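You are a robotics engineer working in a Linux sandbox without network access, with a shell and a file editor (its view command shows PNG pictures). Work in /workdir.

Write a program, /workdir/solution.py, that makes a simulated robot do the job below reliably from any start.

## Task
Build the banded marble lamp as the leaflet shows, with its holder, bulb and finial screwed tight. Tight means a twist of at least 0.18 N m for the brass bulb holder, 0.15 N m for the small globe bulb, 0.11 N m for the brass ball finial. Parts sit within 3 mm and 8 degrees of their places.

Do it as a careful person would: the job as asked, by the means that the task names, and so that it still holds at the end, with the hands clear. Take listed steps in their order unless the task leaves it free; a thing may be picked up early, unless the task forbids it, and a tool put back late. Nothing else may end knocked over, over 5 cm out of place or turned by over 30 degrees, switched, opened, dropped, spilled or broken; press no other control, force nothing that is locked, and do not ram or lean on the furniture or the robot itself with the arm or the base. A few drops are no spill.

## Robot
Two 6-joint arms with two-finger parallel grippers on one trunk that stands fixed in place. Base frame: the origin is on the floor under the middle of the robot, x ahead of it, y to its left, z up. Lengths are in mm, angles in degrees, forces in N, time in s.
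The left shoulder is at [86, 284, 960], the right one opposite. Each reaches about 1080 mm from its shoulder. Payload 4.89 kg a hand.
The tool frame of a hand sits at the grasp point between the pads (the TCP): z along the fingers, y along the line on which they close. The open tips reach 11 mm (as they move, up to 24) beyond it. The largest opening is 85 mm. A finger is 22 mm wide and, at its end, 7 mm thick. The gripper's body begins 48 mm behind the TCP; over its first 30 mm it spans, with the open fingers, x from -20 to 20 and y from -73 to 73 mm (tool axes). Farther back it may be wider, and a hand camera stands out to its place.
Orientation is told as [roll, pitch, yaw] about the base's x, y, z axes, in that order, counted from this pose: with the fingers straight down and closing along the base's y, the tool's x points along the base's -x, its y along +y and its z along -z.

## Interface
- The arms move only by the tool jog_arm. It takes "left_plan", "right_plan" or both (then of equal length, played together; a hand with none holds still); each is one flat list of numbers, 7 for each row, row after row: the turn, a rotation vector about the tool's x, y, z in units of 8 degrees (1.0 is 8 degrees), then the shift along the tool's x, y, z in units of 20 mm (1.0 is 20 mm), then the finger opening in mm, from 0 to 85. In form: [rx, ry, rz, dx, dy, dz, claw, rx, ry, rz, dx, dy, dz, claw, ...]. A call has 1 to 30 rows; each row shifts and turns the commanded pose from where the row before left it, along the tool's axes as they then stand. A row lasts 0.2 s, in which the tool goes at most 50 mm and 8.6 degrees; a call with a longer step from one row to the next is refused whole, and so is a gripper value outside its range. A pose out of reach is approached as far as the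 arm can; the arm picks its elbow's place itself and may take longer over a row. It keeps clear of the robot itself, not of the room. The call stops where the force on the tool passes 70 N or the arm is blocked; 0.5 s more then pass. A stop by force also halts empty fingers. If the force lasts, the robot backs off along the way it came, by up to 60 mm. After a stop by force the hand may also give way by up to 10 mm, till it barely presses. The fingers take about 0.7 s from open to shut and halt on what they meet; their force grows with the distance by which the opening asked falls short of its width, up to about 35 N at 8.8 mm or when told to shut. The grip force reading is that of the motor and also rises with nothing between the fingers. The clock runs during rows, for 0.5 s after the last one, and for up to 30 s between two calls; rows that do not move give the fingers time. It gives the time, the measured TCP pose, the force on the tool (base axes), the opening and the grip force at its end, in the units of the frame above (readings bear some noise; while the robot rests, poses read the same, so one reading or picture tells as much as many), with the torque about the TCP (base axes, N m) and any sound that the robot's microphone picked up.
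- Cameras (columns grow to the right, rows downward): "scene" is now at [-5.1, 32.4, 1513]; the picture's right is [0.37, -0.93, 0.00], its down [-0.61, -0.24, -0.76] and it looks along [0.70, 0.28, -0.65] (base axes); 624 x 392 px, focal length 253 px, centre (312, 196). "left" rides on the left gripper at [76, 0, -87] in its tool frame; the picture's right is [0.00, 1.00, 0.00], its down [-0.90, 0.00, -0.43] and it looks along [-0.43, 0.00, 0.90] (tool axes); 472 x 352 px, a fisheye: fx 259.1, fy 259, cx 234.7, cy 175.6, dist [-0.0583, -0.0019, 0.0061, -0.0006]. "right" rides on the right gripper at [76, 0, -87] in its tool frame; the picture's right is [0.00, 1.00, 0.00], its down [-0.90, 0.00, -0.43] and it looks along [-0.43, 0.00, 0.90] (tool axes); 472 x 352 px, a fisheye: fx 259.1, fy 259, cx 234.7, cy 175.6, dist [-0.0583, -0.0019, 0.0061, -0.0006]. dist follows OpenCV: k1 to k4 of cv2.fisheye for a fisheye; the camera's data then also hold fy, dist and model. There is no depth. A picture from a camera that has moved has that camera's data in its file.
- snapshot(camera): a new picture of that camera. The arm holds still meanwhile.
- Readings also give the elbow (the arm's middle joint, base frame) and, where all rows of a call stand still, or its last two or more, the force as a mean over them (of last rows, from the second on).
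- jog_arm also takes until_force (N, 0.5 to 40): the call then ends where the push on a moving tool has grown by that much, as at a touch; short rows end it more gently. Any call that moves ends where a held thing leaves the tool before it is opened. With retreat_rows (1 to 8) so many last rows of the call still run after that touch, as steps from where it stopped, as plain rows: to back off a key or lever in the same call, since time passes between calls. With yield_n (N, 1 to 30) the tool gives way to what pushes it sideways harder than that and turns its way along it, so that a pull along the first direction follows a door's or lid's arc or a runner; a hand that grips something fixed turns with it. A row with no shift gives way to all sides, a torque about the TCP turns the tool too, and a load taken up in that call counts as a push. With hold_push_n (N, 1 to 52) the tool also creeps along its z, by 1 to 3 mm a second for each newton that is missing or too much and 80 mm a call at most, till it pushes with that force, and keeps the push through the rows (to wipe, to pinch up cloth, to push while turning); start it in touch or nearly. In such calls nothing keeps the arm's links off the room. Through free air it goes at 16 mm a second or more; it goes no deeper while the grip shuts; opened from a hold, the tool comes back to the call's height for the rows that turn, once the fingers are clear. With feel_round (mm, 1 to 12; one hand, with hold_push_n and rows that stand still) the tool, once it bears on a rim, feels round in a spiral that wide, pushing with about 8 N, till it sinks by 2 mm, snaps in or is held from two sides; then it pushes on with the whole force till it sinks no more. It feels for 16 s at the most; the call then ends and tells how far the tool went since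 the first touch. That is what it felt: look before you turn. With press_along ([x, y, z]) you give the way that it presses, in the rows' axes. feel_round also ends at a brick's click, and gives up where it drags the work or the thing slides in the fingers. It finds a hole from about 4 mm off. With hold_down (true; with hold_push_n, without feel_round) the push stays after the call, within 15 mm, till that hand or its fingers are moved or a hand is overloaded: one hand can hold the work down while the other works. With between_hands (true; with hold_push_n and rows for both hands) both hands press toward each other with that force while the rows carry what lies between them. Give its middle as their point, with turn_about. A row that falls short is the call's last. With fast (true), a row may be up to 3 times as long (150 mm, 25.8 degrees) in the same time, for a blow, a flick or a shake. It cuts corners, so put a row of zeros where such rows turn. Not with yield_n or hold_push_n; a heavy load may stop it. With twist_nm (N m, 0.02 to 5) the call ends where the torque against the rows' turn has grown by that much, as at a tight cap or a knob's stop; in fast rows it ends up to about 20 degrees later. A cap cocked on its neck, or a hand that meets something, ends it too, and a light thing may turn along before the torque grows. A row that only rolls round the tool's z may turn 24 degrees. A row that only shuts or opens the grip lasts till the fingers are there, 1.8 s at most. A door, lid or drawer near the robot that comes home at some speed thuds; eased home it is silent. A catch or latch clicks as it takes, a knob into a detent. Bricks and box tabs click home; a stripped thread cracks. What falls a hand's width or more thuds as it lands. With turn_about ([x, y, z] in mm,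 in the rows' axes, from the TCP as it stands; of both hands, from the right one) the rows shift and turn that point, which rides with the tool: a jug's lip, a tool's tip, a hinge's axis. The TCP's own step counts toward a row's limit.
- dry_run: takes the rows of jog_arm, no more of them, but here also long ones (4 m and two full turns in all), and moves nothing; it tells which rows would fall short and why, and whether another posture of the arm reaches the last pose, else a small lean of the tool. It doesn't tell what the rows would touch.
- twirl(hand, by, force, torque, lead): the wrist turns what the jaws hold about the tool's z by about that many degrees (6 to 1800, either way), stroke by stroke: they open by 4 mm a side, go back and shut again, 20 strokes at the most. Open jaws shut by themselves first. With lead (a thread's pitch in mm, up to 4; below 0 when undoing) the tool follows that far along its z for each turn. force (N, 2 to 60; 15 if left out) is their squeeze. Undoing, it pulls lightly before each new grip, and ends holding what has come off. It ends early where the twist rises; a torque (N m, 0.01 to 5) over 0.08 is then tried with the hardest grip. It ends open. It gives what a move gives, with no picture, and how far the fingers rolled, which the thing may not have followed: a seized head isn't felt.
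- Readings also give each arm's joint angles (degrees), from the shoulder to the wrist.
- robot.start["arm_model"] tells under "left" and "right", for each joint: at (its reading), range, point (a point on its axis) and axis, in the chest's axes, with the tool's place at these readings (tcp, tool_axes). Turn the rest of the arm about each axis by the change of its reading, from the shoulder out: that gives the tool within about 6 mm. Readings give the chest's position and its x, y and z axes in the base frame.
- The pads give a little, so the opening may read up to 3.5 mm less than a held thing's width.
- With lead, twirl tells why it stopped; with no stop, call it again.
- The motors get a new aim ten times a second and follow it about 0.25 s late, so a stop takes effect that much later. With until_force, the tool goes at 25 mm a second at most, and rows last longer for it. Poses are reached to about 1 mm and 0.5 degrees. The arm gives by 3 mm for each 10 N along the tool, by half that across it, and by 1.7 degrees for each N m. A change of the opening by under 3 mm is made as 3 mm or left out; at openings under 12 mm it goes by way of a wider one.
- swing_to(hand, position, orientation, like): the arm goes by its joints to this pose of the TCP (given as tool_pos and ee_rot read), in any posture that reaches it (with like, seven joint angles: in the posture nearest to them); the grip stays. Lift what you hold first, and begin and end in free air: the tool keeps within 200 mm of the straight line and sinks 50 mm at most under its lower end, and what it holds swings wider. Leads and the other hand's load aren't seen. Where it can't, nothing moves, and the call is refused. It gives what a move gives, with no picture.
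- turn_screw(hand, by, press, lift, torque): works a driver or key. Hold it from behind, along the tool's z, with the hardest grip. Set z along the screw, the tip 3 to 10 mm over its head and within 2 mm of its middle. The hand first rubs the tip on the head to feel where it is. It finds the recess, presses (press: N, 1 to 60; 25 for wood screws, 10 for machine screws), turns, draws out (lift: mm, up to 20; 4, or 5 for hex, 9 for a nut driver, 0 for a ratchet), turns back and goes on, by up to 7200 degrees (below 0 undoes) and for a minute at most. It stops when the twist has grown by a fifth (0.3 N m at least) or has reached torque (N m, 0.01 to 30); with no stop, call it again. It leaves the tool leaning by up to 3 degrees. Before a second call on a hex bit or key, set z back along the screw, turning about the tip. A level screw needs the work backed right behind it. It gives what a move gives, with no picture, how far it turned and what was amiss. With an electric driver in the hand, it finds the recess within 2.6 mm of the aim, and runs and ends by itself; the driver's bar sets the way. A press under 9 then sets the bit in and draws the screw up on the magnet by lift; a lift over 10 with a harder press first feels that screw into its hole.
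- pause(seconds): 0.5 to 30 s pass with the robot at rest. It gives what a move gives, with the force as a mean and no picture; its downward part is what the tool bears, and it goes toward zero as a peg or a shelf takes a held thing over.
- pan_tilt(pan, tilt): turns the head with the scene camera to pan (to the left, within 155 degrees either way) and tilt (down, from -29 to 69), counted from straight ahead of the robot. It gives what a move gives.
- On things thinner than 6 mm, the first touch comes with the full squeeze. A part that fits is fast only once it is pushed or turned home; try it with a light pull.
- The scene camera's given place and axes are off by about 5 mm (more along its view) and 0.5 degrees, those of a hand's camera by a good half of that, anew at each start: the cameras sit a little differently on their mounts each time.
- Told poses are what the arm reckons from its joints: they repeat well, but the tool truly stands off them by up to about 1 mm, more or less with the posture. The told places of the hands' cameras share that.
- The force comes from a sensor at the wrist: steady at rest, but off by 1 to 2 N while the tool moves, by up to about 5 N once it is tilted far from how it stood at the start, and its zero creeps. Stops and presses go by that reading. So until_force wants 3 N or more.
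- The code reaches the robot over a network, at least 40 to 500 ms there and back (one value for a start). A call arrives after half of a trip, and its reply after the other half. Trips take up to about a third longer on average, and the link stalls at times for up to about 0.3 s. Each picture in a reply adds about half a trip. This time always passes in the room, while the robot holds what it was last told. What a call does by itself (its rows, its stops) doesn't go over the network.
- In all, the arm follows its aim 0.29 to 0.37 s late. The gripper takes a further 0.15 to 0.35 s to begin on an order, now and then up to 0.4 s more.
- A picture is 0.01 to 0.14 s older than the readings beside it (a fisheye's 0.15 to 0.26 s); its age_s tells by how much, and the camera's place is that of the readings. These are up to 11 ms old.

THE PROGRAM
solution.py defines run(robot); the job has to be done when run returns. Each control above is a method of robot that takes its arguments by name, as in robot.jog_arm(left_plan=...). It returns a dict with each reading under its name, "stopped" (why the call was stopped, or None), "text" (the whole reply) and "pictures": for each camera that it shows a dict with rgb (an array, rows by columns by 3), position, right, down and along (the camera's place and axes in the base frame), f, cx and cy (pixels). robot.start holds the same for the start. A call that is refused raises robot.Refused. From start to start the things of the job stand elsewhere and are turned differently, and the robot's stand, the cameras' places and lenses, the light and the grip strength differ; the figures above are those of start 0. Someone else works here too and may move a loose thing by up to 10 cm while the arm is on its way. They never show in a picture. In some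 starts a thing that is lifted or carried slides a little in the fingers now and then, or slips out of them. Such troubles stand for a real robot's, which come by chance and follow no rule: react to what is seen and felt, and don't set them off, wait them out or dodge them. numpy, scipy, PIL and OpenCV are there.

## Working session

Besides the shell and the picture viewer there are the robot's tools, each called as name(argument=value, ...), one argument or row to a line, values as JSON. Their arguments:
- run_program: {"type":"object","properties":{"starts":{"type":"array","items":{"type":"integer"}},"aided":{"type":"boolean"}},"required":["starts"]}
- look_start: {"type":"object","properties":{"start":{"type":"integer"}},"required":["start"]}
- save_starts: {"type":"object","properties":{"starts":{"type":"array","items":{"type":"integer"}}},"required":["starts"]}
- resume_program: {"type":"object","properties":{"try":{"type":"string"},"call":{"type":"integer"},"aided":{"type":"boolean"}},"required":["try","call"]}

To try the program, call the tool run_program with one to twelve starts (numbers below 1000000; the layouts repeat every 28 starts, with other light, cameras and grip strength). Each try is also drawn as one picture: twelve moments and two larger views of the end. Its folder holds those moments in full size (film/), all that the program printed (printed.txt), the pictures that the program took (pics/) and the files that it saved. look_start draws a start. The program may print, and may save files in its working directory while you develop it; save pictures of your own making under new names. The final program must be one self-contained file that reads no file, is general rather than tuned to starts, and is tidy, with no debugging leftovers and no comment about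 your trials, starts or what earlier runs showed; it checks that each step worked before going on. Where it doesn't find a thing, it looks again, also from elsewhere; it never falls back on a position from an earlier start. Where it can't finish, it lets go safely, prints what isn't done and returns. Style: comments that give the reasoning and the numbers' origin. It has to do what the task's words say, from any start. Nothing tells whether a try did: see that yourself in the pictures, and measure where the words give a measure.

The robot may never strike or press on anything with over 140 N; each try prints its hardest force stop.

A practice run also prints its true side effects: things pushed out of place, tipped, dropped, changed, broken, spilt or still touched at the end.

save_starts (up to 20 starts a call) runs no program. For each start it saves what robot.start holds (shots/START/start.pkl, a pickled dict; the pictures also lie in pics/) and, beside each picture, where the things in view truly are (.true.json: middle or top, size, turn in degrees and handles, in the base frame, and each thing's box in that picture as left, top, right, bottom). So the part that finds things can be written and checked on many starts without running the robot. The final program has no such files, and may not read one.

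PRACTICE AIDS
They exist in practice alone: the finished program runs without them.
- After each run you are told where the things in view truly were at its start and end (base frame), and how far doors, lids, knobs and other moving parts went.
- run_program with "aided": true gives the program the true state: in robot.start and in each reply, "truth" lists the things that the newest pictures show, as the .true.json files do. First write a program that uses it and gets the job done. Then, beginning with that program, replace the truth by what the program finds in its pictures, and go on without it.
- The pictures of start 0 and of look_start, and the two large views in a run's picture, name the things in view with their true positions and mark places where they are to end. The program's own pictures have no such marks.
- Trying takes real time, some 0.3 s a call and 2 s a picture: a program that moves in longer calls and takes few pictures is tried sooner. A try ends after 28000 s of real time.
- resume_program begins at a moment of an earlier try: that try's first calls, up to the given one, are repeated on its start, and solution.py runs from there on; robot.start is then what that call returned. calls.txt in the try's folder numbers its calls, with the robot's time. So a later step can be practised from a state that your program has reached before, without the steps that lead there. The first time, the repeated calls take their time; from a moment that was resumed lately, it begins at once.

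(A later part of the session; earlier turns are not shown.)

View /workdir/runs/020_start38/film.png

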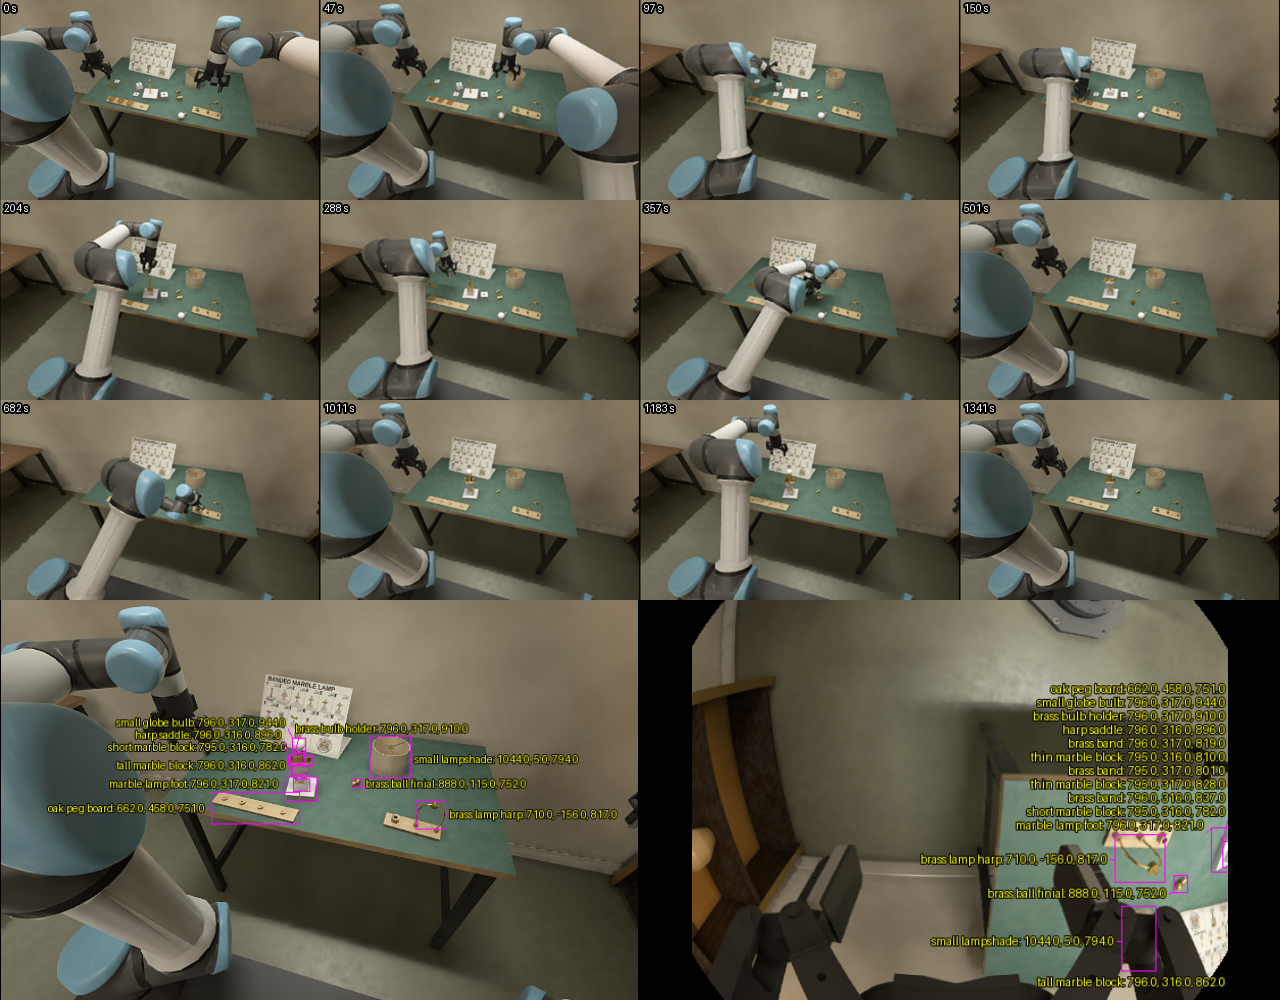

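```bash
cd /workdir; wc -l src/*; cat src/00* src/10_geom.py src/20_parts.py 2>/dev/null
```

```text
   236 src/10_geom.py
    69 src/20_parts.py
   309 src/30_cam.py
   267 src/40_find.py
   226 src/50_reach.py
   111 src/60_arm.py
   268 src/70_plan.py
   179 src/80_shop.py
   373 src/90_job.py
  2038 total
import collections
import functools
import itertools

import cv2
import numpy as np
from scipy.spatial import ConvexHull
from scipy.spatial.distance import cdist
from scipy.spatial.transform import Rotation

cv2.setNumThreads(1)

# ======================================================================================
# Geometry. Lengths are in mm, angles in degrees, poses are 4 x 4 matrices.
# ======================================================================================

X, Y, UP = np.eye(3)
TABLE = 740.0  # height of the bench top above the floor


def unit(v):
    v = np.asarray(v, float)
    return v / (np.sqrt((v * v).sum(-1, keepdims=True)) + 1e-12)


def cross(a, b):
    """Cross product along the last axis, without np.cross's overhead."""
    return a[..., [1, 2, 0]] * b[..., [2, 0, 1]] - a[..., [2, 0, 1]] * b[..., [1, 2, 0]]


def turn(axis, degrees):
    return cv2.Rodrigues(np.radians(degrees) * np.asarray(axis, float))[0]


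def turn_vector(R):
    return Rotation.from_matrix(R).as_rotvec(degrees=True)


def angle(a, b):
    return np.degrees(np.arccos(np.clip(unit(a) @ unit(b), -1, 1)))


def heading(degrees):
    return np.array([np.cos(np.radians(degrees)), np.sin(np.radians(degrees)), 0.0])


def bearing(v):
    return np.degrees(np.arctan2(v[1], v[0]))


def pose(p=(0, 0, 0), R=np.eye(3)):
    T = np.eye(4)
    T[:3, :3], T[:3, 3] = R, p
    return T


def inverse(T):
    return pose(-T[:3, :3].T @ T[:3, 3], T[:3, :3].T)


def place(T, points):
    return np.asarray(points, float) @ T[:3, :3].T + T[:3, 3]


def shifted(T, by):
    return pose(T[:3, 3] + by, T[:3, :3])


def turned(T, R, about):
    """T turned by R (base axes) about a point."""
    return pose(about + R @ (T[:3, 3] - about), R @ T[:3, :3])


def align(a, b):
    """The least rotation that takes direction a to direction b."""
    axis = cross(unit(a), unit(b))
    return turn(unit(axis) if axis @ axis > 1e-12 else X, angle(a, b))


def line(a, b, spacing, ends=False):
    """Evenly spaced points on a segment, with or without its ends."""
    a, b = np.asarray(a, float), np.asarray(b, float)
    n = max(1, int(round(np.linalg.norm(b - a) / spacing)))
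    t = np.linspace(0, 1, n + 1) if ends else (np.arange(n) + 0.5) / n
    return a + t[:, None] * (b - a)


def circle(n):
    a = (np.arange(n) + 0.5) * 2 * np.pi / n
    return np.column_stack([np.cos(a), np.sin(a), np.zeros(n)])


class Solid:
    """A convex body, kept as the planes that bound it."""

    def __init__(self, corners):
        self.corners = np.asarray(corners, float)
        self.planes = np.unique(ConvexHull(self.corners).equations.round(4), axis=0)
        self.middle = (self.corners.min(0) + self.corners.max(0)) / 2
        self.radius = np.linalg.norm(self.corners - self.middle, axis=1).max()

    def distance(self, points):
        """Signed distance; a little too small beyond edges, which errs on the safe side."""
        return (self.planes[:, :3] @ points.T + self.planes[:, 3:]).max(0)

    def hides(self, points, eye, grow):
        """Which of the sight lines from the points to the eye pass through the body."""
        at_point = self.planes[:, :3] @ points.T + (self.planes[:, 3:] - grow)
        at_eye = self.planes[:, :3] @ eye + (self.planes[:, 3] - grow)
        t = at_point / (at_point - at_eye[:, None] + 1e-9)
        facing = at_eye > 0
        # A line is inside after crossing the last plane turned from the eye, till it crosses one facing it.
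        enter = np.where(at_point[~facing] > 0, t[~facing], 0).max(0, initial=0)
        leave = np.where(at_point[facing] > 0, -1, t[facing]).min(0, initial=1)
        return enter < leave


class Shape:
    """A thing as a union of convex solids, with the contours that a camera sees of it."""

    def __init__(self, spacing):
        self.spacing = spacing  # between contour samples
        self.solids, self.skin = [], []
        self.creases, self.tubes, self.balls = [], [], []

    def solid(self, corners, skin):
        self.solids.append(Solid(corners))
        self.skin.append(skin)
        return self

    def crease(self, a, b, normal, other_normal):
        tangent = unit(np.subtract(b, a))
        self.creases += [np.r_[p, tangent, normal, other_normal] for p in line(a, b, self.spacing)]

    def ring(self, radius, z, face, at=(0, 0), rim=True):
        """A circle on a face that looks up (face = 1) or down (-1); a rim is seen from the side too."""
        for d in circle(max(10, int(2 * np.pi * radius / self.spacing))):
            self.creases.append(np.r_[np.r_[at, z] + radius * d, cross(UP, d), face * UP, d if rim else face * UP - 0.01 * d])
        return self

    def block(self, low, high, z0, z1, at=(0, 0), hole=0.0):
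        """A box or a tapered block: low and high are its (x, y) sizes at z0 and z1."""
        signs = np.array([[1, 1], [-1, 1], [-1, -1], [1, -1]]) / 2
        lower = np.column_stack([signs * low + at, np.full(4, z0)])
        upper = np.column_stack([signs * high + at, np.full(4, z1)])
        sides = [unit(cross(lower[(i + 1) % 4] - lower[i], upper[i] - lower[i])) for i in range(4)]
        skin = []
        for i in range(4):
            j = (i + 1) % 4
            for a, b, n, m in ((lower[i], lower[j], -UP, sides[i]), (upper[i], upper[j], UP, sides[i]),
                               (lower[i], upper[i], sides[i], sides[i - 1])):
                self.crease(a, b, n, m)
                skin.append(line(a, b, max(8.0, self.spacing), ends=True))
            for z, face in ((z0, -UP), (z1, UP)) if hole else ():
                self.crease(np.r_[signs[i] * hole, z], np.r_[signs[j] * hole, z], face, face - 0.01 * sides[i])
        return self.solid(np.vstack([lower, upper]), np.vstack(skin))

    def cylinder(self, radius, z0, z1, at=(0, 0), ends=(-1, 1), top_radius=None, wall=None):
        radii = (radius, radius if top_radius is None else top_radius)
        a, b = np.r_[at, z0], np.r_[at, z1]
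        for face in ends:
            self.ring(radii[face > 0], z1 if face > 0 else z0, face, at)
        self.tubes += [np.r_[p, UP, np.interp(p[2], (z0, z1), radii), side] for p in line(a, b, self.spacing) for side in (-1, 1)]
        rim = circle(max(8, int(radius * 0.6)))
        skin = [line(a + radii[0] * d, b + radii[1] * d, 12.0, ends=True) for d in rim]
        if wall is None:
            return self.solid(np.vstack([a + radii[0] * circle(16), b + radii[1] * circle(16)]), np.vstack(skin))
        for pair in zip(circle(16), np.roll(circle(16), 1, 0)):
            self.solid([end + r * d for end in (a, b) for r in (radius - wall, radius) for d in pair], np.vstack(skin))
        return self

    def wire(self, points, radius):
        for a, b in zip(np.array(points[:-1], float), np.array(points[1:], float)):
            self.tubes += [np.r_[p, unit(b - a), radius, side] for p in line(a, b, self.spacing) for side in (-1, 1)]
            section = radius * circle(6) @ align(UP, (b - a) * np.sign(b[2] - a[2] + 1e-9)).T
            self.solid(np.vstack([a + section, b + section]), line(a, b, 6.0, ends=True))
        return self

    def ball(self, radius, z):
        self.balls += [np.r_[0, 0, z, radius, d[:2]] for d in circle(int(2 * np.pi * radius / self.spacing))]
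        levels = np.radians([-85, -60, -30, 0, 30, 60, 85])
        corners = np.vstack([radius * np.cos(e) * circle(12) + (z + radius * np.sin(e)) * UP for e in levels])
        return self.solid(corners, corners[::2])

    def done(self, airy):
        """airy: it is all wire and wall, so that the bench shows through it."""
        self.skin = np.unique(np.vstack(self.skin).round(2), axis=0)
        self.creases = np.array(self.creases).reshape(-1, 12)
        self.tubes = np.array(self.tubes).reshape(-1, 8)
        self.balls = np.array(self.balls).reshape(-1, 6)
        self.corners = np.vstack([s.corners for s in self.solids])
        self.middle = (self.corners.min(0) + self.corners.max(0)) / 2
        self.radius = np.linalg.norm(self.corners - self.middle, axis=1).max()
        # Points a few millimetres under the surface: no bench can show where they are.
        half = np.ptp(self.corners, axis=0) / 2
        core = self.middle + (self.skin - self.middle) * np.maximum(1 - 5 / half, 0.3)
        core = self.skin if airy else core[self.distance(core) < -1]
        self.airy = airy
        self.core = core[np.random.default_rng(0).permutation(len(core))[:30]]
        return self

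    def distance(self, points):
        return np.min([s.distance(points) for s in self.solids], axis=0)

    def contours(self, eye):
        """Samples of the contour seen from a point, with tangents that have the thing on their right."""
        c = self.creases
        sight = eye - c[:, :3]
        first, second = (sight * c[:, 6:9]).sum(1), (sight * c[:, 9:]).sum(1)
        # A face at under 6 degrees of grazing shows no edge of its own.
        facing = np.maximum(first, second) > 0.1 * np.linalg.norm(sight, axis=1)
        nearer = np.where((first > second)[:, None], c[:, 6:9], c[:, 9:])
        outward = c[:, 6:9] + c[:, 9:]
        found = [(c[:, :3], c[:, 3:6], outward - (outward * nearer).sum(1, keepdims=True) * nearer, facing)]
        if len(self.tubes):
            t = self.tubes
            sight = eye - t[:, :3]
            across = sight - (sight * t[:, 3:6]).sum(1, keepdims=True) * t[:, 3:6]
            away = np.linalg.norm(across, axis=1, keepdims=True) + 1e-6
            s = np.minimum(t[:, 6:7] / away, 1)
            outward = (s * across + np.sqrt(1 - s * s) * t[:, 7:] * cross(t[:, 3:6], across)) / away
            found.append((t[:, :3] + t[:, 6:7] * outward, t[:, 3:6], outward, away[:, 0] > t[:, 6] + 0.15 * np.linalg.norm(sight, axis=1)))
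        if len(self.balls):
            b = self.balls
            away = np.linalg.norm(eye - b[:, :3], axis=1, keepdims=True)
            sight = (eye - b[:, :3]) / away
            first = unit(cross(sight, np.array([0.01, 0.02, 1.0])))
            outward = b[:, 4:5] * first + b[:, 5:6] * cross(sight, first)
            s = np.minimum(b[:, 3:4] / away, 1)
            points = b[:, :3] + b[:, 3:4] * (s * sight + np.sqrt(1 - s * s) * outward)
            found.append((points, cross(sight, outward), outward, np.ones(len(b), bool)))
        points, tangents, outward, keep = map(np.concatenate, zip(*found))
        sense = np.where((cross(eye - points, tangents) * outward).sum(1) > 0, 1, -1)
        return points[keep], (tangents * sense[:, None])[keep]


# ======================================================================================
# The kit. Sizes are measured on the parts; each frame has z up as the part is fitted
# and its origin in the middle of its underside.
# ======================================================================================

HOLE = 13.0  # the square hole in the blocks, bands and saddle
SLAB, SHOULDER, ROD_TOP = 26.0, 148.5, 163.0  # the foot: top of its slab, square rod, threaded tip
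SLEEVE_X, SADDLE_PLATE, SLEEVE_TOP = 35.0, 6.0, 24.0
HARP_WIRE = [(35, 0), (35, 18), (42, 48), (42, 74), (35, 96), (21, 107), (8, 110)]
HARP_HUB, HARP_TOP = (103.0, 115.0), 130.0
SHADE_RADIUS, SHADE_HEIGHT, WASHER = 75.0, 108.0, (99.0, 102.0)
BOARD, PEG_SEAT = 8.0, 18.0
RIB = 0.8  # the holder's ribs stand out of its body by this
GLOBE, KNOB = 49.5, 26.5  # centres of the bulb's globe and the finial's ball
CUP_X, SOCKET_X, STAND_SEAT = -60.0, 45.0, 12.0  # on the stand


def make_shapes():
    saddle = Shape(3).block((82, 32), (82, 32), 0, SADDLE_PLATE, hole=HOLE)
    harp = Shape(3).cylinder(11, *HARP_HUB).cylinder(3, HARP_HUB[1], HARP_TOP, ends=(1,))
    stand = Shape(5).block((190, 60), (190, 60), 0, STAND_SEAT).cylinder(13.5, STAND_SEAT, 30, (CUP_X, 0), ends=(1,))
    for side in (-1, 1):
        saddle.cylinder(6, SADDLE_PLATE, SLEEVE_TOP, (side * SLEEVE_X, 0), ends=(1,))
        harp.wire([(side * x, 0, z) for x, z in HARP_WIRE], 2.0)
        stand.cylinder(7, STAND_SEAT, 30, (SOCKET_X + side * SLEEVE_X, 0), ends=(1,))
    shade = Shape(6).cylinder(SHADE_RADIUS, 0, SHADE_HEIGHT, wall=1.5).cylinder(13, *WASHER, ends=(1,))
    for k in range(3):
        shade.wire([r * heading(120 * k) + 100.5 * UP for r in (14, 72)], 1.5)
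    # The leaflet is an A3 card that leans back by 25 degrees on a prop; its face looks along -x.
    leaflet, face = Shape(12), np.array([(125, -210, 269), (0, -210, 0), (0, 210, 0), (125, 210, 269)], float)
    for a, b in zip(face, face[1:]):
        leaflet.crease(a, b, unit([-269, 0, 125]), unit([-269, 0, 125]))
    leaflet.solid(np.vstack([face, face[1:3] + 200 * X]), np.vstack([line(face[i - 1], face[i], 15) for i in range(4)]))
    foot = Shape(4).block((110, 110), (110, 110), 0, SLAB).block((12, 12), (12, 12), SLAB, SHOULDER)
    bulb = Shape(2.5).cylinder(3.5, 0, 3.5, ends=(-1,), top_radius=6.5).cylinder(6.7, 3.5, 18, ends=(-1,))
    bulb.cylinder(7.5, 18, 26, ends=(), top_radius=10.5)
    shapes = {
        'foot': foot.cylinder(5, SHOULDER, ROD_TOP, ends=(1,)),
        'short block': Shape(3).block((56, 56), (40, 40), 0, 32, hole=HOLE),
        'band': Shape(3).block((42.2, 42.2), (42.2, 42.2), 0, 6, hole=HOLE),
        'thin block': Shape(3).block((40, 40), (40, 40), 0, 12, hole=HOLE),
        'tall block': Shape(3).block((40, 40), (52, 52), 0, 44, hole=HOLE),
        'saddle': saddle,
        'holder': Shape(2.5).cylinder(14.2, 0, 40),
        'bulb': bulb.cylinder(10.5, 26, 35, ends=(), top_radius=18).ball(22.4, GLOBE),
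        'finial': Shape(2).cylinder(10, 0, 12).ball(13.3, KNOB),
        'harp': harp,
        'shade': shade,
        'leaflet': leaflet,
        'peg board': Shape(8).block((330, 60), (330, 60), 0, BOARD),
        'stand': stand.ring(7.3, 30, 1, (CUP_X, 0), rim=False),
    }
    return {name: shape.done(name in ('harp', 'shade')) for name, shape in shapes.items()}


SHAPES = make_shapes()


class Thing:
    def __init__(self, kind, T, level=True):
        self.kind, self.T, self.shape = kind, T, SHAPES[kind]
        self.level = level  # it lies flat on a known height, so only x, y and yaw are open
        self.score, self.inspected, self.doubted = 0.0, False, False

    @property
    def middle(self):
        return place(self.T, self.shape.middle)
```

```bash
cd /workdir; cat src/30_cam.py src/40_find.py
```

```text
# ======================================================================================
# The gripper's shape, for sight lines and for clearance. It is a parallel linkage, so
# the fingertips advance as it shuts.
# ======================================================================================

PAD_HALF, PAD_LENGTH = 11.0, 37.5
CAMERA = pose((76.3, 0, -86.6), turn(Y, -25.48) @ turn(UP, 90))  # as told, in the tool frame


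def fingertip(opening):
    """How far the tips reach beyond the TCP (measured by touching the bench)."""
    return float(np.interp(opening, [0, 12, 30, 43, 56, 70, 85], [24.4, 24.5, 23.8, 22.6, 20.1, 16.5, 11.3]))


def slab(half_x, outline):
    """Corners of a (y, z) outline drawn out along the tool's x."""
    return np.array([(x, y, z) for x in (-half_x, half_x) for y, z in outline], float)


def bar(a, b, radius):
    """Outline of a link between two pivots."""
    return [np.add(end, radius * d[:2]) for end in (a, b) for d in circle(6)]


def finger_parts(opening):
    """Corners of each finger's pad, its back, its knuckle and its two links."""
    w, tip = opening / 2, fingertip(opening)
    root = tip - PAD_LENGTH
    inner, outer = (w + 7.7, tip - 44.5), (w + 25.7, tip - 51)
    crank = np.interp(opening, [0, 43, 85], [55, 61, 62]), np.interp(opening, [0, 43, 85], [-63, -74, -87])
    parts = [slab(PAD_HALF, [(w, tip), (w + 7, tip), (w + 7, root), (w, root)]),
             slab(7.5, [(w + 7, tip - 6), (w + 11.5, tip - 8), (w + 14, root - 4), (w + 7, root - 4)]),
             slab(7.5, bar(inner, outer, 7.5)),
             slab(19.5, bar(inner, (13.2, -77), 6.5)),
             slab(13.5, bar(outer, crank, 7.5))]
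    return parts + [corners * [1, -1, 1] for corners in parts]


PALM = slab(20.0, [(-20, -48), (20, -48), (42, -78), (42, -102), (-42, -102), (-42, -78)])


@functools.cache
def gripper(opening):
    return [Solid(corners) for corners in finger_parts(opening) + [PALM]]


# ======================================================================================
# Pictures from the hand cameras
# ======================================================================================

EDGE_SLOPE = 7.0  # grey levels per pixel that make half an edge; grain gives about 2


class Mount:
    """How a camera truly sits against its told pose, and its true focal length against the told one."""

    def __init__(self):
        self.error = np.zeros(7)  # shift, turn vector (camera axes) and zoom in per cent
        self.T = np.eye(4)

    def correct(self, step):
        self.error = self.error + step
        self.T = pose(self.error[:3], turn(self.error[3:6], 1))


class View:
    """One picture, with the tool's pose and opening when it was taken."""

    def __init__(self, picture, side, tool, opening, mount):
        self.side, self.tool, self.opening = side, tool, opening
        self.mount = mount  # shared by all views of this camera, and refined in place
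        self.focal = np.array([picture['f'], picture['fy']])
        self.centre = np.array([picture['cx'], picture['cy']])
        self.dist = np.asarray(picture['dist'])
        self.rgb = picture['rgb']
        self.size = np.array(self.rgb.shape[1::-1])
        # Brightness and two colour differences. Colour counts more, because it marks the
        # parts' outlines on the green bench while shadows and highlights change brightness.
        mix = np.array([[0.3, 0.4, 0.3], [2.0, -2.0, 0.0], [0.0, 0.9, -0.9]], np.float32)
        self.image = cv2.GaussianBlur(self.rgb.astype(np.float32) @ mix.T, (0, 0), 0.7)
        self.hand = gripper(round(opening))

    @property
    def T(self):
        return self.tool @ CAMERA @ self.mount.T

    def project(self, points, T=None):
        """Pixels of base-frame points, by OpenCV's fisheye model."""
        T = self.T if T is None else T
        p = (points - T[:3, 3]) @ T[:3, :3]
        off = np.sqrt(p[..., 0] ** 2 + p[..., 1] ** 2) + 1e-9
        theta = np.minimum(np.arctan2(off, p[..., 2]), 1.5)
        k, t2 = self.dist, theta * theta
        scale = theta * (1 + t2 * (k[0] + t2 * (k[1] + t2 * (k[2] + t2 * k[3])))) / off
        return p[..., :2] * scale[..., None] * self.focal * (1 + self.mount.error[6] / 100) + self.centre

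    def within(self, pixels, border=3):
        """Inside the frame and inside the lens's image circle (265 px)."""
        radius = np.sqrt(((pixels - self.centre) ** 2).sum(-1))
        return (pixels > border).all(-1) & (pixels < self.size - 1 - border).all(-1) & (radius < 262 - border)

    def sample(self, image, pixels):
        flat = pixels.reshape(len(pixels), -1, 2).astype(np.float32)
        values = cv2.remap(image, flat, None, cv2.INTER_LINEAR, borderMode=cv2.BORDER_REPLICATE)
        return values.reshape(pixels.shape[:-1] + image.shape[2:])

    def open(self):
        """Mask of the pixels that show the room, not the gripper or the lens's dark corners."""
        hand = np.zeros(self.rgb.shape[:2], np.uint8)
        for solid in self.hand:
            cv2.fillConvexPoly(hand, cv2.convexHull(self.project(place(self.tool, solid.corners)).astype(np.int32)), 1)
        pixels = np.stack(np.meshgrid(*map(np.arange, self.size)), -1)
        return ((cv2.dilate(hand, np.ones((13, 13))) == 0) & self.within(pixels)).astype(np.uint8)

    def green(self):
        """1 where a pixel shows the bench, lit or shaded, and 0 elsewhere."""
        rgb = cv2.GaussianBlur(self.rgb.astype(np.float32), (0, 0), 0.8)
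        tint = (rgb[..., 1] - rgb[..., 0]) / (rgb[..., 1] + rgb[..., 0] + 20)
        # Each picture has its own colour cast, so the bench in it sets the scale.
        bench = np.median(np.r_[tint[(tint > 0.05) & (rgb[..., 1] > 60)], 0.09])
        return np.clip((tint / np.float32(bench) - 0.35) / 0.3, 0, 1)

    def behind_hand(self, points, grow):
        hidden = np.zeros(len(points), bool)
        near = np.flatnonzero(self.sample(self.open, self.project(points)) == 0) if len(points) else ()
        if len(near):
            to_tool = inverse(self.tool)
            points, eye = place(to_tool, points[near]), place(to_tool, self.T[:3, 3])
            hidden[near] = np.any([solid.hides(points, eye, grow) for solid in self.hand], axis=0)
        return hidden

    def behind(self, points, things):
        eye, hidden = self.T[:3, 3], np.zeros(len(points), bool)
        rays = unit(points - eye)
        for thing in things:
            to_it = thing.middle - eye
            near = np.flatnonzero(rays @ to_it > np.sqrt(max(to_it @ to_it - thing.shape.radius ** 2, 0)))
            if len(near):
                local = inverse(thing.T)
                for solid in thing.shape.solids:
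                    hidden[near] |= solid.hides(place(local, points[near]), place(local, eye), 1.0)
        return hidden

    def contour(self, thing, others=()):
        """The thing's visible contour: base-frame points and their tangents."""
        eye = place(inverse(thing.T), self.T[:3, 3])
        points, tangents = thing.shape.contours(eye)
        keep = self.within(self.project(place(thing.T, points)))
        points, tangents = points[keep], tangents[keep]
        keep = np.ones(len(points), bool)
        if len(thing.shape.solids) > 1:
            for solid in thing.shape.solids:
                keep &= ~solid.hides(points, eye, -0.4)
        points, tangents = place(thing.T, points[keep]), tangents[keep] @ thing.T[:3, :3].T
        keep = ~self.behind_hand(points, 0.8) & ~self.behind(points, [t for t in others if t is not thing])
        return points[keep], tangents[keep]

    def edges(self, points, tangents, reach, half=EDGE_SLOPE):
        """Look across the contour for the nearest strong edge, up to reach pixels away.

        Returns the pixels found, the contour's outward normals there and each edge's strength (0 to 1).
        """
        pixels = self.project(points)
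        along = unit(self.project(points + 0.5 * tangents) - pixels)
        normals = along[:, ::-1] * [1, -1]
        steps = np.arange(-np.ceil(reach) - 1.5, np.ceil(reach) + 1.6, 0.5)
        grid = (pixels[:, None, None] + steps[:, None, None] * normals[:, None, None]
                + np.array([-1.2, 0, 1.2])[:, None] * along[:, None, None])
        profile = self.sample(self.image, grid).mean(2)
        slope = np.sqrt(((profile[:, 2:] - profile[:, :-2]) ** 2).sum(-1))
        left, middle, right, steps = slope[:, :-2], slope[:, 1:-1], slope[:, 2:], steps[2:-2]
        strength = middle ** 2 / (middle ** 2 + half ** 2)
        merit = strength * ((middle >= left) & (middle >= right)) * np.exp(-(steps / reach) ** 2)
        if reach > 2:
            # No part is green: an edge with bench just outside it outranks highlights, shadows and the far side.
            green = self.sample(self.green, grid[:, :, 1])
            inside, outside = np.pad(green, ((0, 0), (1, 0)), 'edge')[:, :-5], np.pad(green, ((0, 0), (0, 1)), 'edge')[:, 5:]
            merit *= (1 - 0.7 * inside) * (1 + 1.5 * outside * (1 - inside))
        best = np.arange(len(points)), merit.argmax(1)
        bend = np.minimum(left[best] - 2 * middle[best] + right[best], -1e-6)
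        offset = steps[best[1]] + 0.25 * np.clip((left[best] - right[best]) / bend, -1, 1)
        return pixels + offset[:, None] * normals, normals, strength[best] * (merit[best] > 0)


# ======================================================================================
# Fitting shapes to pictures
# ======================================================================================

# How far a pose may be off, as spreads of its shift and its turn about the base axes.
RESTING = (20, 20, 0.02, 0.02, 0.02, 20)  # on a known level: only x, y and yaw are open
FREE = (20, 20, 10, 15, 15, 20)


def edge_equations(view, points, targets, normals):
    """Distances (px) from projected points to their edges, and their gradients in the base frame."""
    T = view.T
    pixels = view.project(points[:, None] + np.vstack([np.zeros(3), 0.1 * np.eye(3)]), T)
    slopes = ((pixels[:, 1:] - pixels[:, :1]) * normals[:, None]).sum(-1) / 0.1
    return ((targets - pixels[:, 0]) * normals).sum(-1), slopes


def twist_rows(points, slopes, about):
    return np.hstack([slopes, np.radians(cross(points - about, slopes))])


def fit(group, views, others=(), spread=RESTING, reaches=(5, 3, 2, 1.2), frame=None):
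    """Move things as one body till their contours lie on the pictures' edges (robust Gauss-Newton).

    The spread holds along the axes and about the origin of frame; by default these are the
    base axes and the first thing's middle.
    """
    frame = pose(group[0].middle) if frame is None else frame
    axes = np.kron(np.eye(2), frame[:3, :3])
    prior, moved = axes @ np.diag(1 / np.square(spread, dtype=float)) @ axes.T, np.zeros(6)
    for reach in reaches:
        found = []
        for view, thing in itertools.product(views, group):
            points, tangents = view.contour(thing, others)
            if len(points):
                found.append((view, thing, place(inverse(thing.T), points), *view.edges(points, tangents, reach)))
        for _ in range(2):
            H, g, about = prior.copy(), -prior @ moved, frame[:3, 3] + moved[:3]
            for view, thing, local, targets, normals, strength in found:
                points = place(thing.T, local)
                miss, slopes = edge_equations(view, points, targets, normals)
                rows = twist_rows(points, slopes, about)
                weight = strength / (1 + (2 * miss / reach) ** 2) ** 2
                H += (rows.T * weight) @ rows
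                g += rows.T @ (weight * miss)
            step = np.linalg.solve(H, g)
            moved += step
            for thing in group:
                thing.T = shifted(turned(thing.T, turn(step[3:], 1), about), step[:3])
    return support(group, views, others)


def support(group, views, others=()):
    """The share of the visible contour that lies on an edge, or None if too little of it is in view."""
    marks = [np.zeros(0)]
    for view, thing in itertools.product(views, group):
        points, tangents = view.contour(thing, others)
        if len(points):
            # The shapes are good to 0.8 mm, which close up is more than the pixel that the edges are good to.
            slack = np.clip(0.8 * view.focal[0] / np.linalg.norm(points - view.T[:3, 3], axis=1), 1, 2)
            targets, _, strength = view.edges(points, tangents, min(2, 1.5 * slack.mean()))
            marks.append(strength * np.exp(-0.5 * ((targets - view.project(points)) ** 2).sum(-1) / slack ** 2))
    marks = np.concatenate(marks)
    return marks.mean() if len(marks) >= 12 else None


def pad_outline():
    """The front edges of the wide-open pads in the tool frame, where a true camera shows them."""
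    near, far, inner, outer, tip = 10.0, -9.0, 42.1, 49.9, 9.5
    ends = [((near, inner + 1.5, tip), (near, outer - 0.5, tip)),
            ((near - 2, inner, tip), (far + 2, inner, tip)),
            ((far, inner, tip - 2), (far, inner, tip - 28)),
            ((near, outer, tip - 2), (near, outer, tip - 8))]
    samples = np.array([np.r_[p, unit(np.subtract(b, a))] for a, b in ends for p in line(a, b, 1.5)])
    samples = np.vstack([samples, samples * [1, -1, 1, 1, -1, 1]])
    return samples[:, :3], samples[:, 3:]


MOUNT_SPREAD = (3, 3, 3, 0.3, 0.3, 0.3, 0.4)


def calibrate(things, views, reaches=(5, 3, 2, 1.5)):
    """Fit the things and both cameras' mounts together.

    The things fix the mounts at bench distance; the pads, whose place is known, fix them close up.
    """
    mounts = list({id(view.mount): view.mount for view in views}.values())
    first = 6 * len(things)
    spread = np.concatenate([RESTING if thing.level else FREE for thing in things] + [MOUNT_SPREAD] * len(mounts))
    pads = pad_outline()
    for reach in reaches:
        found = []
        for view in views:
            for i, thing in enumerate(things):
                if np.linalg.norm(view.T[:3, 3] - thing.middle) < 520:
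                    points, tangents = view.contour(thing, things)
                    if len(points):
                        found.append((view, i, place(inverse(thing.T), points), reach, *view.edges(points, tangents, reach)))
            if view.opening > 84:
                points, tangents = place(view.tool, pads[0]), pads[1] @ view.tool[:3, :3].T
                found.append((view, None, points, 2.5 * reach, *view.edges(points, tangents, 2.5 * reach, 60)))
        for _ in range(2):
            H = np.diag(1 / spread ** 2)
            g = -H @ np.concatenate([np.zeros(first)] + [mount.error for mount in mounts])
            for view, i, points, scale, targets, normals, strength in found:
                T = view.T
                points = points if i is None else place(things[i].T, points)
                miss, slopes = edge_equations(view, points, targets, normals)
                rows = np.column_stack([-twist_rows(place(inverse(T), points), slopes @ T[:3, :3], 0),
                                        ((targets - view.centre) * normals).sum(-1) / 100])
                index = first + 7 * mounts.index(view.mount) + np.arange(7)
                if i is not None:
                    rows, index = np.hstack([twist_rows(points, slopes, things[i].middle), rows]), np.r_[6 * i + np.arange(6), index]
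                weight = strength / (1 + (2 * miss / scale) ** 2) ** 2
                H[np.ix_(index, index)] += (rows.T * weight) @ rows
                g[index] += rows.T @ (weight * miss)
            step = np.linalg.solve(H, g)
            for thing, change in zip(things, step[:first].reshape(-1, 6)):
                thing.T = shifted(turned(thing.T, turn(change[3:], 1), thing.middle), change[:3])
            for mount, change in zip(mounts, step[first:].reshape(-1, 7)):
                mount.correct(change)


# ======================================================================================
# Finding things: all views are laid over each other on level planes above the bench.
# An edge adds up only on the plane at its true height.
# ======================================================================================

CELL, LEVEL = 2.5, 4.0  # grid pitch across and between the planes
GRID_LOW, GRID_SIZE = np.array([500.0, -520.0]), (288, 592)  # what the two arms can reach of the bench


def cell_of(points):
    return np.round((np.asarray(points)[..., :2] - GRID_LOW) / CELL).astype(int)


def disc(radius):
    return cv2.getStructuringElement(cv2.MORPH_ELLIPSE, (2 * int(radius / CELL) + 1,) * 2)


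class Ground:
    def __init__(self, views):
        self.views, self.levels = views, {}
        seen, green = np.zeros((2,) + GRID_SIZE, np.float32)
        for view, (pixels, weight) in zip(views, self.laid(6.0)):
            seen += weight
            green += weight * view.sample(view.green, pixels)
        # A cell is bare if a third of its views show green: the others may be looking past a thing.
        self.bare = (green > 0.17 * seen + 0.05).astype(np.uint8)
        self.bench = np.zeros(GRID_SIZE, np.uint8)
        count, labels, stats, _ = cv2.connectedComponentsWithStats(cv2.erode(self.bare, disc(5)))
        if count > 1:
            largest = (labels == 1 + stats[1:, cv2.CC_STAT_AREA].argmax()).astype(np.uint8)
            cv2.fillConvexPoly(self.bench, cv2.convexHull(cv2.findNonZero(largest)), 1)

    def laid(self, height):
        """For each view: the pixel of every cell on this plane, and how much that view counts there."""
        axes = [low + CELL * (4 * np.arange(n // 4) + 1.5) for low, n in zip(GRID_LOW, GRID_SIZE)]
        points = np.stack(np.meshgrid(*axes, [TABLE + height], indexing='ij'), -1)[:, :, 0]
        for view in self.views:
            nearness = np.minimum(400 / np.linalg.norm(points - view.T[:3, 3], axis=-1), 1) ** 3
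            pixels, nearness = (cv2.resize(a.astype(np.float32), GRID_SIZE[::-1]) for a in (view.project(points), nearness))
            yield pixels, nearness * cv2.remap(view.open, pixels, None, cv2.INTER_NEAREST)

    def edges(self, level):
        """Mean edge on a plane: its size is the strength, its phase twice the normal's angle."""
        if level not in self.levels:
            total, seen = np.zeros(GRID_SIZE + (2,), np.float32), np.full(GRID_SIZE, 0.3, np.float32)
            channels = np.ones((1, 3), np.float32)
            for view, (pixels, weight) in zip(self.views, self.laid(level * LEVEL)):
                image = view.sample(view.image, pixels)
                gx, gy = (cv2.Sobel(image, -1, *order, scale=1 / 8) for order in ((0, 1), (1, 0)))
                xx, yy, xy = (cv2.transform(a * b, channels) for a, b in ((gx, gx), (gy, gy), (gx, gy)))
                share = weight / (xx + yy + EDGE_SLOPE ** 2)
                total[..., 0] += share * (xx - yy)
                total[..., 1] += share * 2 * xy
                seen += weight
            self.levels[level] = (total / seen[..., None]).view(np.complex64).ravel()
        return self.levels[level]

    def covered(self, but=()):
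        """Cells of the bench that are not bare, leaving out the footprints of some things."""
        cells = cv2.dilate(1 - self.bare, disc(8)) & self.bench
        for thing in but:
            cv2.fillConvexPoly(cells, cv2.convexHull(cell_of(place(thing.T, thing.shape.corners))[:, ::-1].astype(np.int32)), 0)
        return cells

    def match(self, shape, T, cells):
        """How well the shape's outline from above lies on edges, with its middle over each cell."""
        points, tangents = shape.contours(place(inverse(T), 5000 * UP))
        points, tangents = place(T, points), tangents @ T[:3, :3].T
        # Steep lines belong to no plane, and the planes are only kept for low things and rims.
        keep = (abs(tangents[:, 2]) < 0.7) & ((points[:, 2] < TABLE + 62) | (abs(tangents[:, 2]) < 0.05))
        keep = np.flatnonzero(keep)[::max(1, keep.sum() // 40)]
        offsets = np.round(points[keep, :2] / CELL).astype(int) @ [GRID_SIZE[1], 1]
        phases = -np.exp(-2j * np.arctan2(tangents[keep, 1], tangents[keep, 0])).astype(np.complex64)
        # Each direction counts alike, so that a long board is also placed by its short ends.
        weights = 1 / (np.maximum(np.outer(phases, phases.conj()).real, 0) ** 2).sum(1)
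        phases *= weights / weights.sum()
        levels = np.round((points[keep, 2] - TABLE) / LEVEL).astype(int)
        total = np.zeros(len(cells), np.complex64)
        for offset, phase, level in zip(offsets, phases, levels):
            total += self.edges(level).take(cells + offset, mode='clip') * phase
        score, inside = total.real.copy(), place(T, shape.core)
        inside = inside[inside[:, 2] < TABLE + 50][:8 if shape.radius < 60 else None]
        if len(inside) and not shape.airy:
            offsets = np.round(inside[:, :2] / CELL).astype(int) @ [GRID_SIZE[1], 1]
            score -= 0.7 * self.bare.take(cells + offsets[:, None], mode='clip').mean(0)
        return score

    def guesses(self, kind, rests, mask, count):
        """The best distinct poses for a kind of thing, its middle somewhere on the mask."""
        shape, cells, found = SHAPES[kind], np.flatnonzero(mask), []
        for rest in rests if len(cells) else ():
            # Yaw steps move the outline's far ends by about two cells.
            reach = np.linalg.norm(place(rest.T, shape.corners)[:, :2], axis=1).max()
            for yaw in np.arange(0, rest.period, np.degrees(2.2 * CELL / reach)):
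                T = turned(rest.T, turn(UP, yaw), np.zeros(3))
                score = self.match(shape, T, cells)
                for _ in range(min(count, 4)):
                    best = score.argmax()
                    at = np.divmod(cells[best], GRID_SIZE[1])
                    found.append((score[best], shifted(T, np.r_[GRID_LOW + CELL * np.array(at), 0]), rest))
                    score[(abs(cells // GRID_SIZE[1] - at[0]) < 7) & (abs(cells % GRID_SIZE[1] - at[1]) < 7)] = -1
        kept = []
        for score, T, rest in sorted(found, key=lambda f: -f[0]):
            guess = Thing(kind, T, rest.level)
            if all(np.linalg.norm(guess.middle - other.middle) > 12 or np.trace(T[:3, :3].T @ other.T[:3, :3]) < 2.5
                   for other in kept):
                guess.score = score
                kept.append(guess)
                if len(kept) == count:
                    break
        return kept


class Rest:
    """A way of lying: which way in the thing is up, on what height, and after what yaw it repeats."""

    def __init__(self, kind, up, period, height=0.0, level=True):
        shape, R = SHAPES[kind], align(up, UP)
        lowest = (shape.corners @ R.T)[:, 2].min()
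        self.T = pose(np.r_[-(R @ shape.middle)[:2], TABLE + height - lowest], R)
        self.period, self.level = period, level  # level: it lies flat on a known height


def tipped(degrees, toward=X):
    return turn(cross(UP, toward), degrees) @ UP


def leaning(kind, directions, angles=(12, 23, 34)):
    return [Rest(kind, tipped(a, toward), 360, level=False) for toward in directions for a in angles]


# How far a part's axis is from plumb when it lies on its side; tapers make this differ from 90 degrees.
ON_ITS_SIDE = {'holder': 90, 'finial': 83, 'bulb': 78, 'short block': 104, 'tall block': 82}

# How things are expected to lie, and then how else they may lie, as after a fall.
USUAL_RESTS = {
    'leaflet': [Rest('leaflet', UP, 360)],
    'peg board': [Rest('peg board', UP, 180)],
    'stand': [Rest('stand', UP, 360)],
    'foot': [Rest('foot', UP, 90)],
    'shade': [Rest('shade', UP, 1)],
    'short block': [Rest('short block', UP, 90)],
    'tall block': [Rest('tall block', UP, 90)],
    'thin block': [Rest('thin block', UP, 90)],
    'band': [Rest('band', UP, 90, height) for height in (PEG_SEAT, 0)],
    'saddle': [Rest('saddle', UP, 180), Rest('saddle', UP, 180, 11, level=False)] + leaning('saddle', (X, Y)),
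    'holder': [Rest('holder', X, 180, RIB)],
    'bulb': [Rest('bulb', tipped(a), 360, level=a == 78) for a in (78, 95, 114)],
    'finial': [Rest('finial', tipped(83), 360)],
}
ODD_RESTS = {
    'saddle': [Rest('saddle', UP, 180, BOARD, level=False)] + leaning('saddle', (X, Y)),
    'bulb': [Rest('bulb', tipped(a), 360, level=False) for a in (95, 114)],
}


def best_views(thing, views, count=5):
    """The views that show most of the thing, and show it largest."""
    core, worth = place(thing.T, thing.shape.core), {}
    for view in views:
        share = (view.within(view.project(core)) & ~view.behind_hand(core, 2)).mean()
        if share > 0.25:
            worth[view] = share / np.linalg.norm(view.T[:3, 3] - thing.middle)
    return sorted(worth, key=worth.get, reverse=True)[:count]


def looks(thing, views, others=()):
    """Over the thing's visible area: the share of bench green, and how yellow it is."""
    green, yellow = [], []
    for view in views:
        points = place(thing.T, thing.shape.core)
        points = points[view.within(view.project(points))]
        points = points[~view.behind_hand(points, 2) & ~view.behind(points, [t for t in others if t is not thing])]
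        if len(points):
            pixels = view.project(points)
            red, _, blue = view.sample(view.rgb, pixels).astype(float).T
            green += list(view.sample(view.green, pixels))
            yellow += list((red - blue) / (red + blue + 20))
    return (np.mean(green), np.mean(yellow)) if green else (0.0, 0.0)


MARBLE = ('short block', 'tall block', 'thin block', 'bulb')
LEAST_YELLOW = {'band': 0.12, 'holder': 0.15, 'finial': 0.15, 'saddle': 0.05}  # flat brass may glare white
LARGE = ('leaflet', 'peg board', 'stand', 'foot', 'shade')
KIT = LARGE + ('harp', 'short block', 'tall block', 'thin block', 'thin block', 'band', 'band', 'band', 'saddle', 'holder', 'bulb', 'finial')
TRUSTED = 0.42  # right poses score 0.5 to 0.85; wrong ones that nothing else rules out stay under 0.4


def merit(thing, views, others):
    """Edge support, less what speaks against it: bench showing through, or the wrong colour."""
    share = support([thing], views, others)
    if share is None or thing.shape.airy:
        return share
    green, yellow = looks(thing, views, others)
    off_colour = yellow - 0.08 if thing.kind in MARBLE else LEAST_YELLOW.get(thing.kind, -1) - yellow
    return share - 1.5 * max(green - 0.04, 0) - 3 * max(off_colour, 0)


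def settle(thing, views, others):
    """Fit a loose thing to the views and score it."""
    views = best_views(thing, views)
    if thing.kind == 'shade':
        turn_spokes(thing, views[:2], others)
    fit([thing], views, others, RESTING if thing.level else FREE)
    thing.score = merit(thing, views, others)
    return thing.score


def turn_spokes(shade, views, others):
    trials = [Thing('shade', shade.T @ pose(R=turn(UP, yaw))) for yaw in range(0, 120, 5)]
    others = [thing for thing in others if thing is not shade]
    shade.T = max(trials, key=lambda trial: support([trial], views, others) or 0).T


def overlap(a, b):
    """How deep two things reach into each other."""
    if np.linalg.norm(a.middle - b.middle) > a.shape.radius + b.shape.radius:
        return -np.inf
    return max(-q.shape.distance(place(inverse(q.T) @ p.T, np.vstack([p.shape.skin, p.shape.core]))).min()
               for p, q in ((a, b), (b, a)))


def of_kind(things, kind):
    return [thing for thing in things if thing.kind == kind]


def missing(things):
    kinds = list(KIT)
    for thing in things:
        if thing.kind in kinds:
            kinds.remove(thing.kind)
    return kinds


def search(ground, things, kinds, rests):
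    """Add to things those of the kinds that the views show, the surest first."""
    guesses = []
    for kind in dict.fromkeys(kinds):
        # Bands and the saddle may lie on something flat, and the saddle may cover a thin block.
        shared = {'band': ('peg board',), 'saddle': ('peg board', 'stand', 'thin block'), 'thin block': ('saddle',)}
        mask = ground.covered([thing for thing in things if thing.kind not in shared.get(kind, ())])
        if kind in ('leaflet', 'shade'):  # their middles may show bench, or lie beyond it
            mask = cv2.dilate(mask, disc(70))
            mask[::2] = mask[:, ::2] = 0
        guesses += ground.guesses(kind, rests.get(kind, ()), mask, 3 if kind in LARGE else 2 + 2 * kinds.count(kind))
    guesses = [guess for guess in guesses if settle(guess, ground.views, things) is not None]
    for guess in sorted(guesses, key=lambda g: -g.score - 0.05 * g.level):
        if guess.kind in missing(things) and all(overlap(guess, thing) < 3.5 for thing in things):
            # Scored again, since what was accepted meanwhile may hide a part of it.
            if (settle(guess, ground.views, things) or 0) > TRUSTED:
                things.append(guess)


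def take_stock(ground, things):
    """Look for whatever of the kit is not among things."""
    for kind in LARGE:
        if kind in missing(things):
            search(ground, things, [kind], USUAL_RESTS)
    for stand in of_kind(things, 'stand') if 'harp' in missing(things) else ():
        harp = Thing('harp', stand.T @ pose((SOCKET_X, 0, STAND_SEAT)), level=False)
        if (settle(harp, ground.views, things) or 0) > TRUSTED:
            things.append(harp)
    # Each round leaves less bench unexplained, and so fewer false leads for the next.
    for _ in range(3):
        search(ground, things, [kind for kind in missing(things) if kind not in LARGE], USUAL_RESTS)
```

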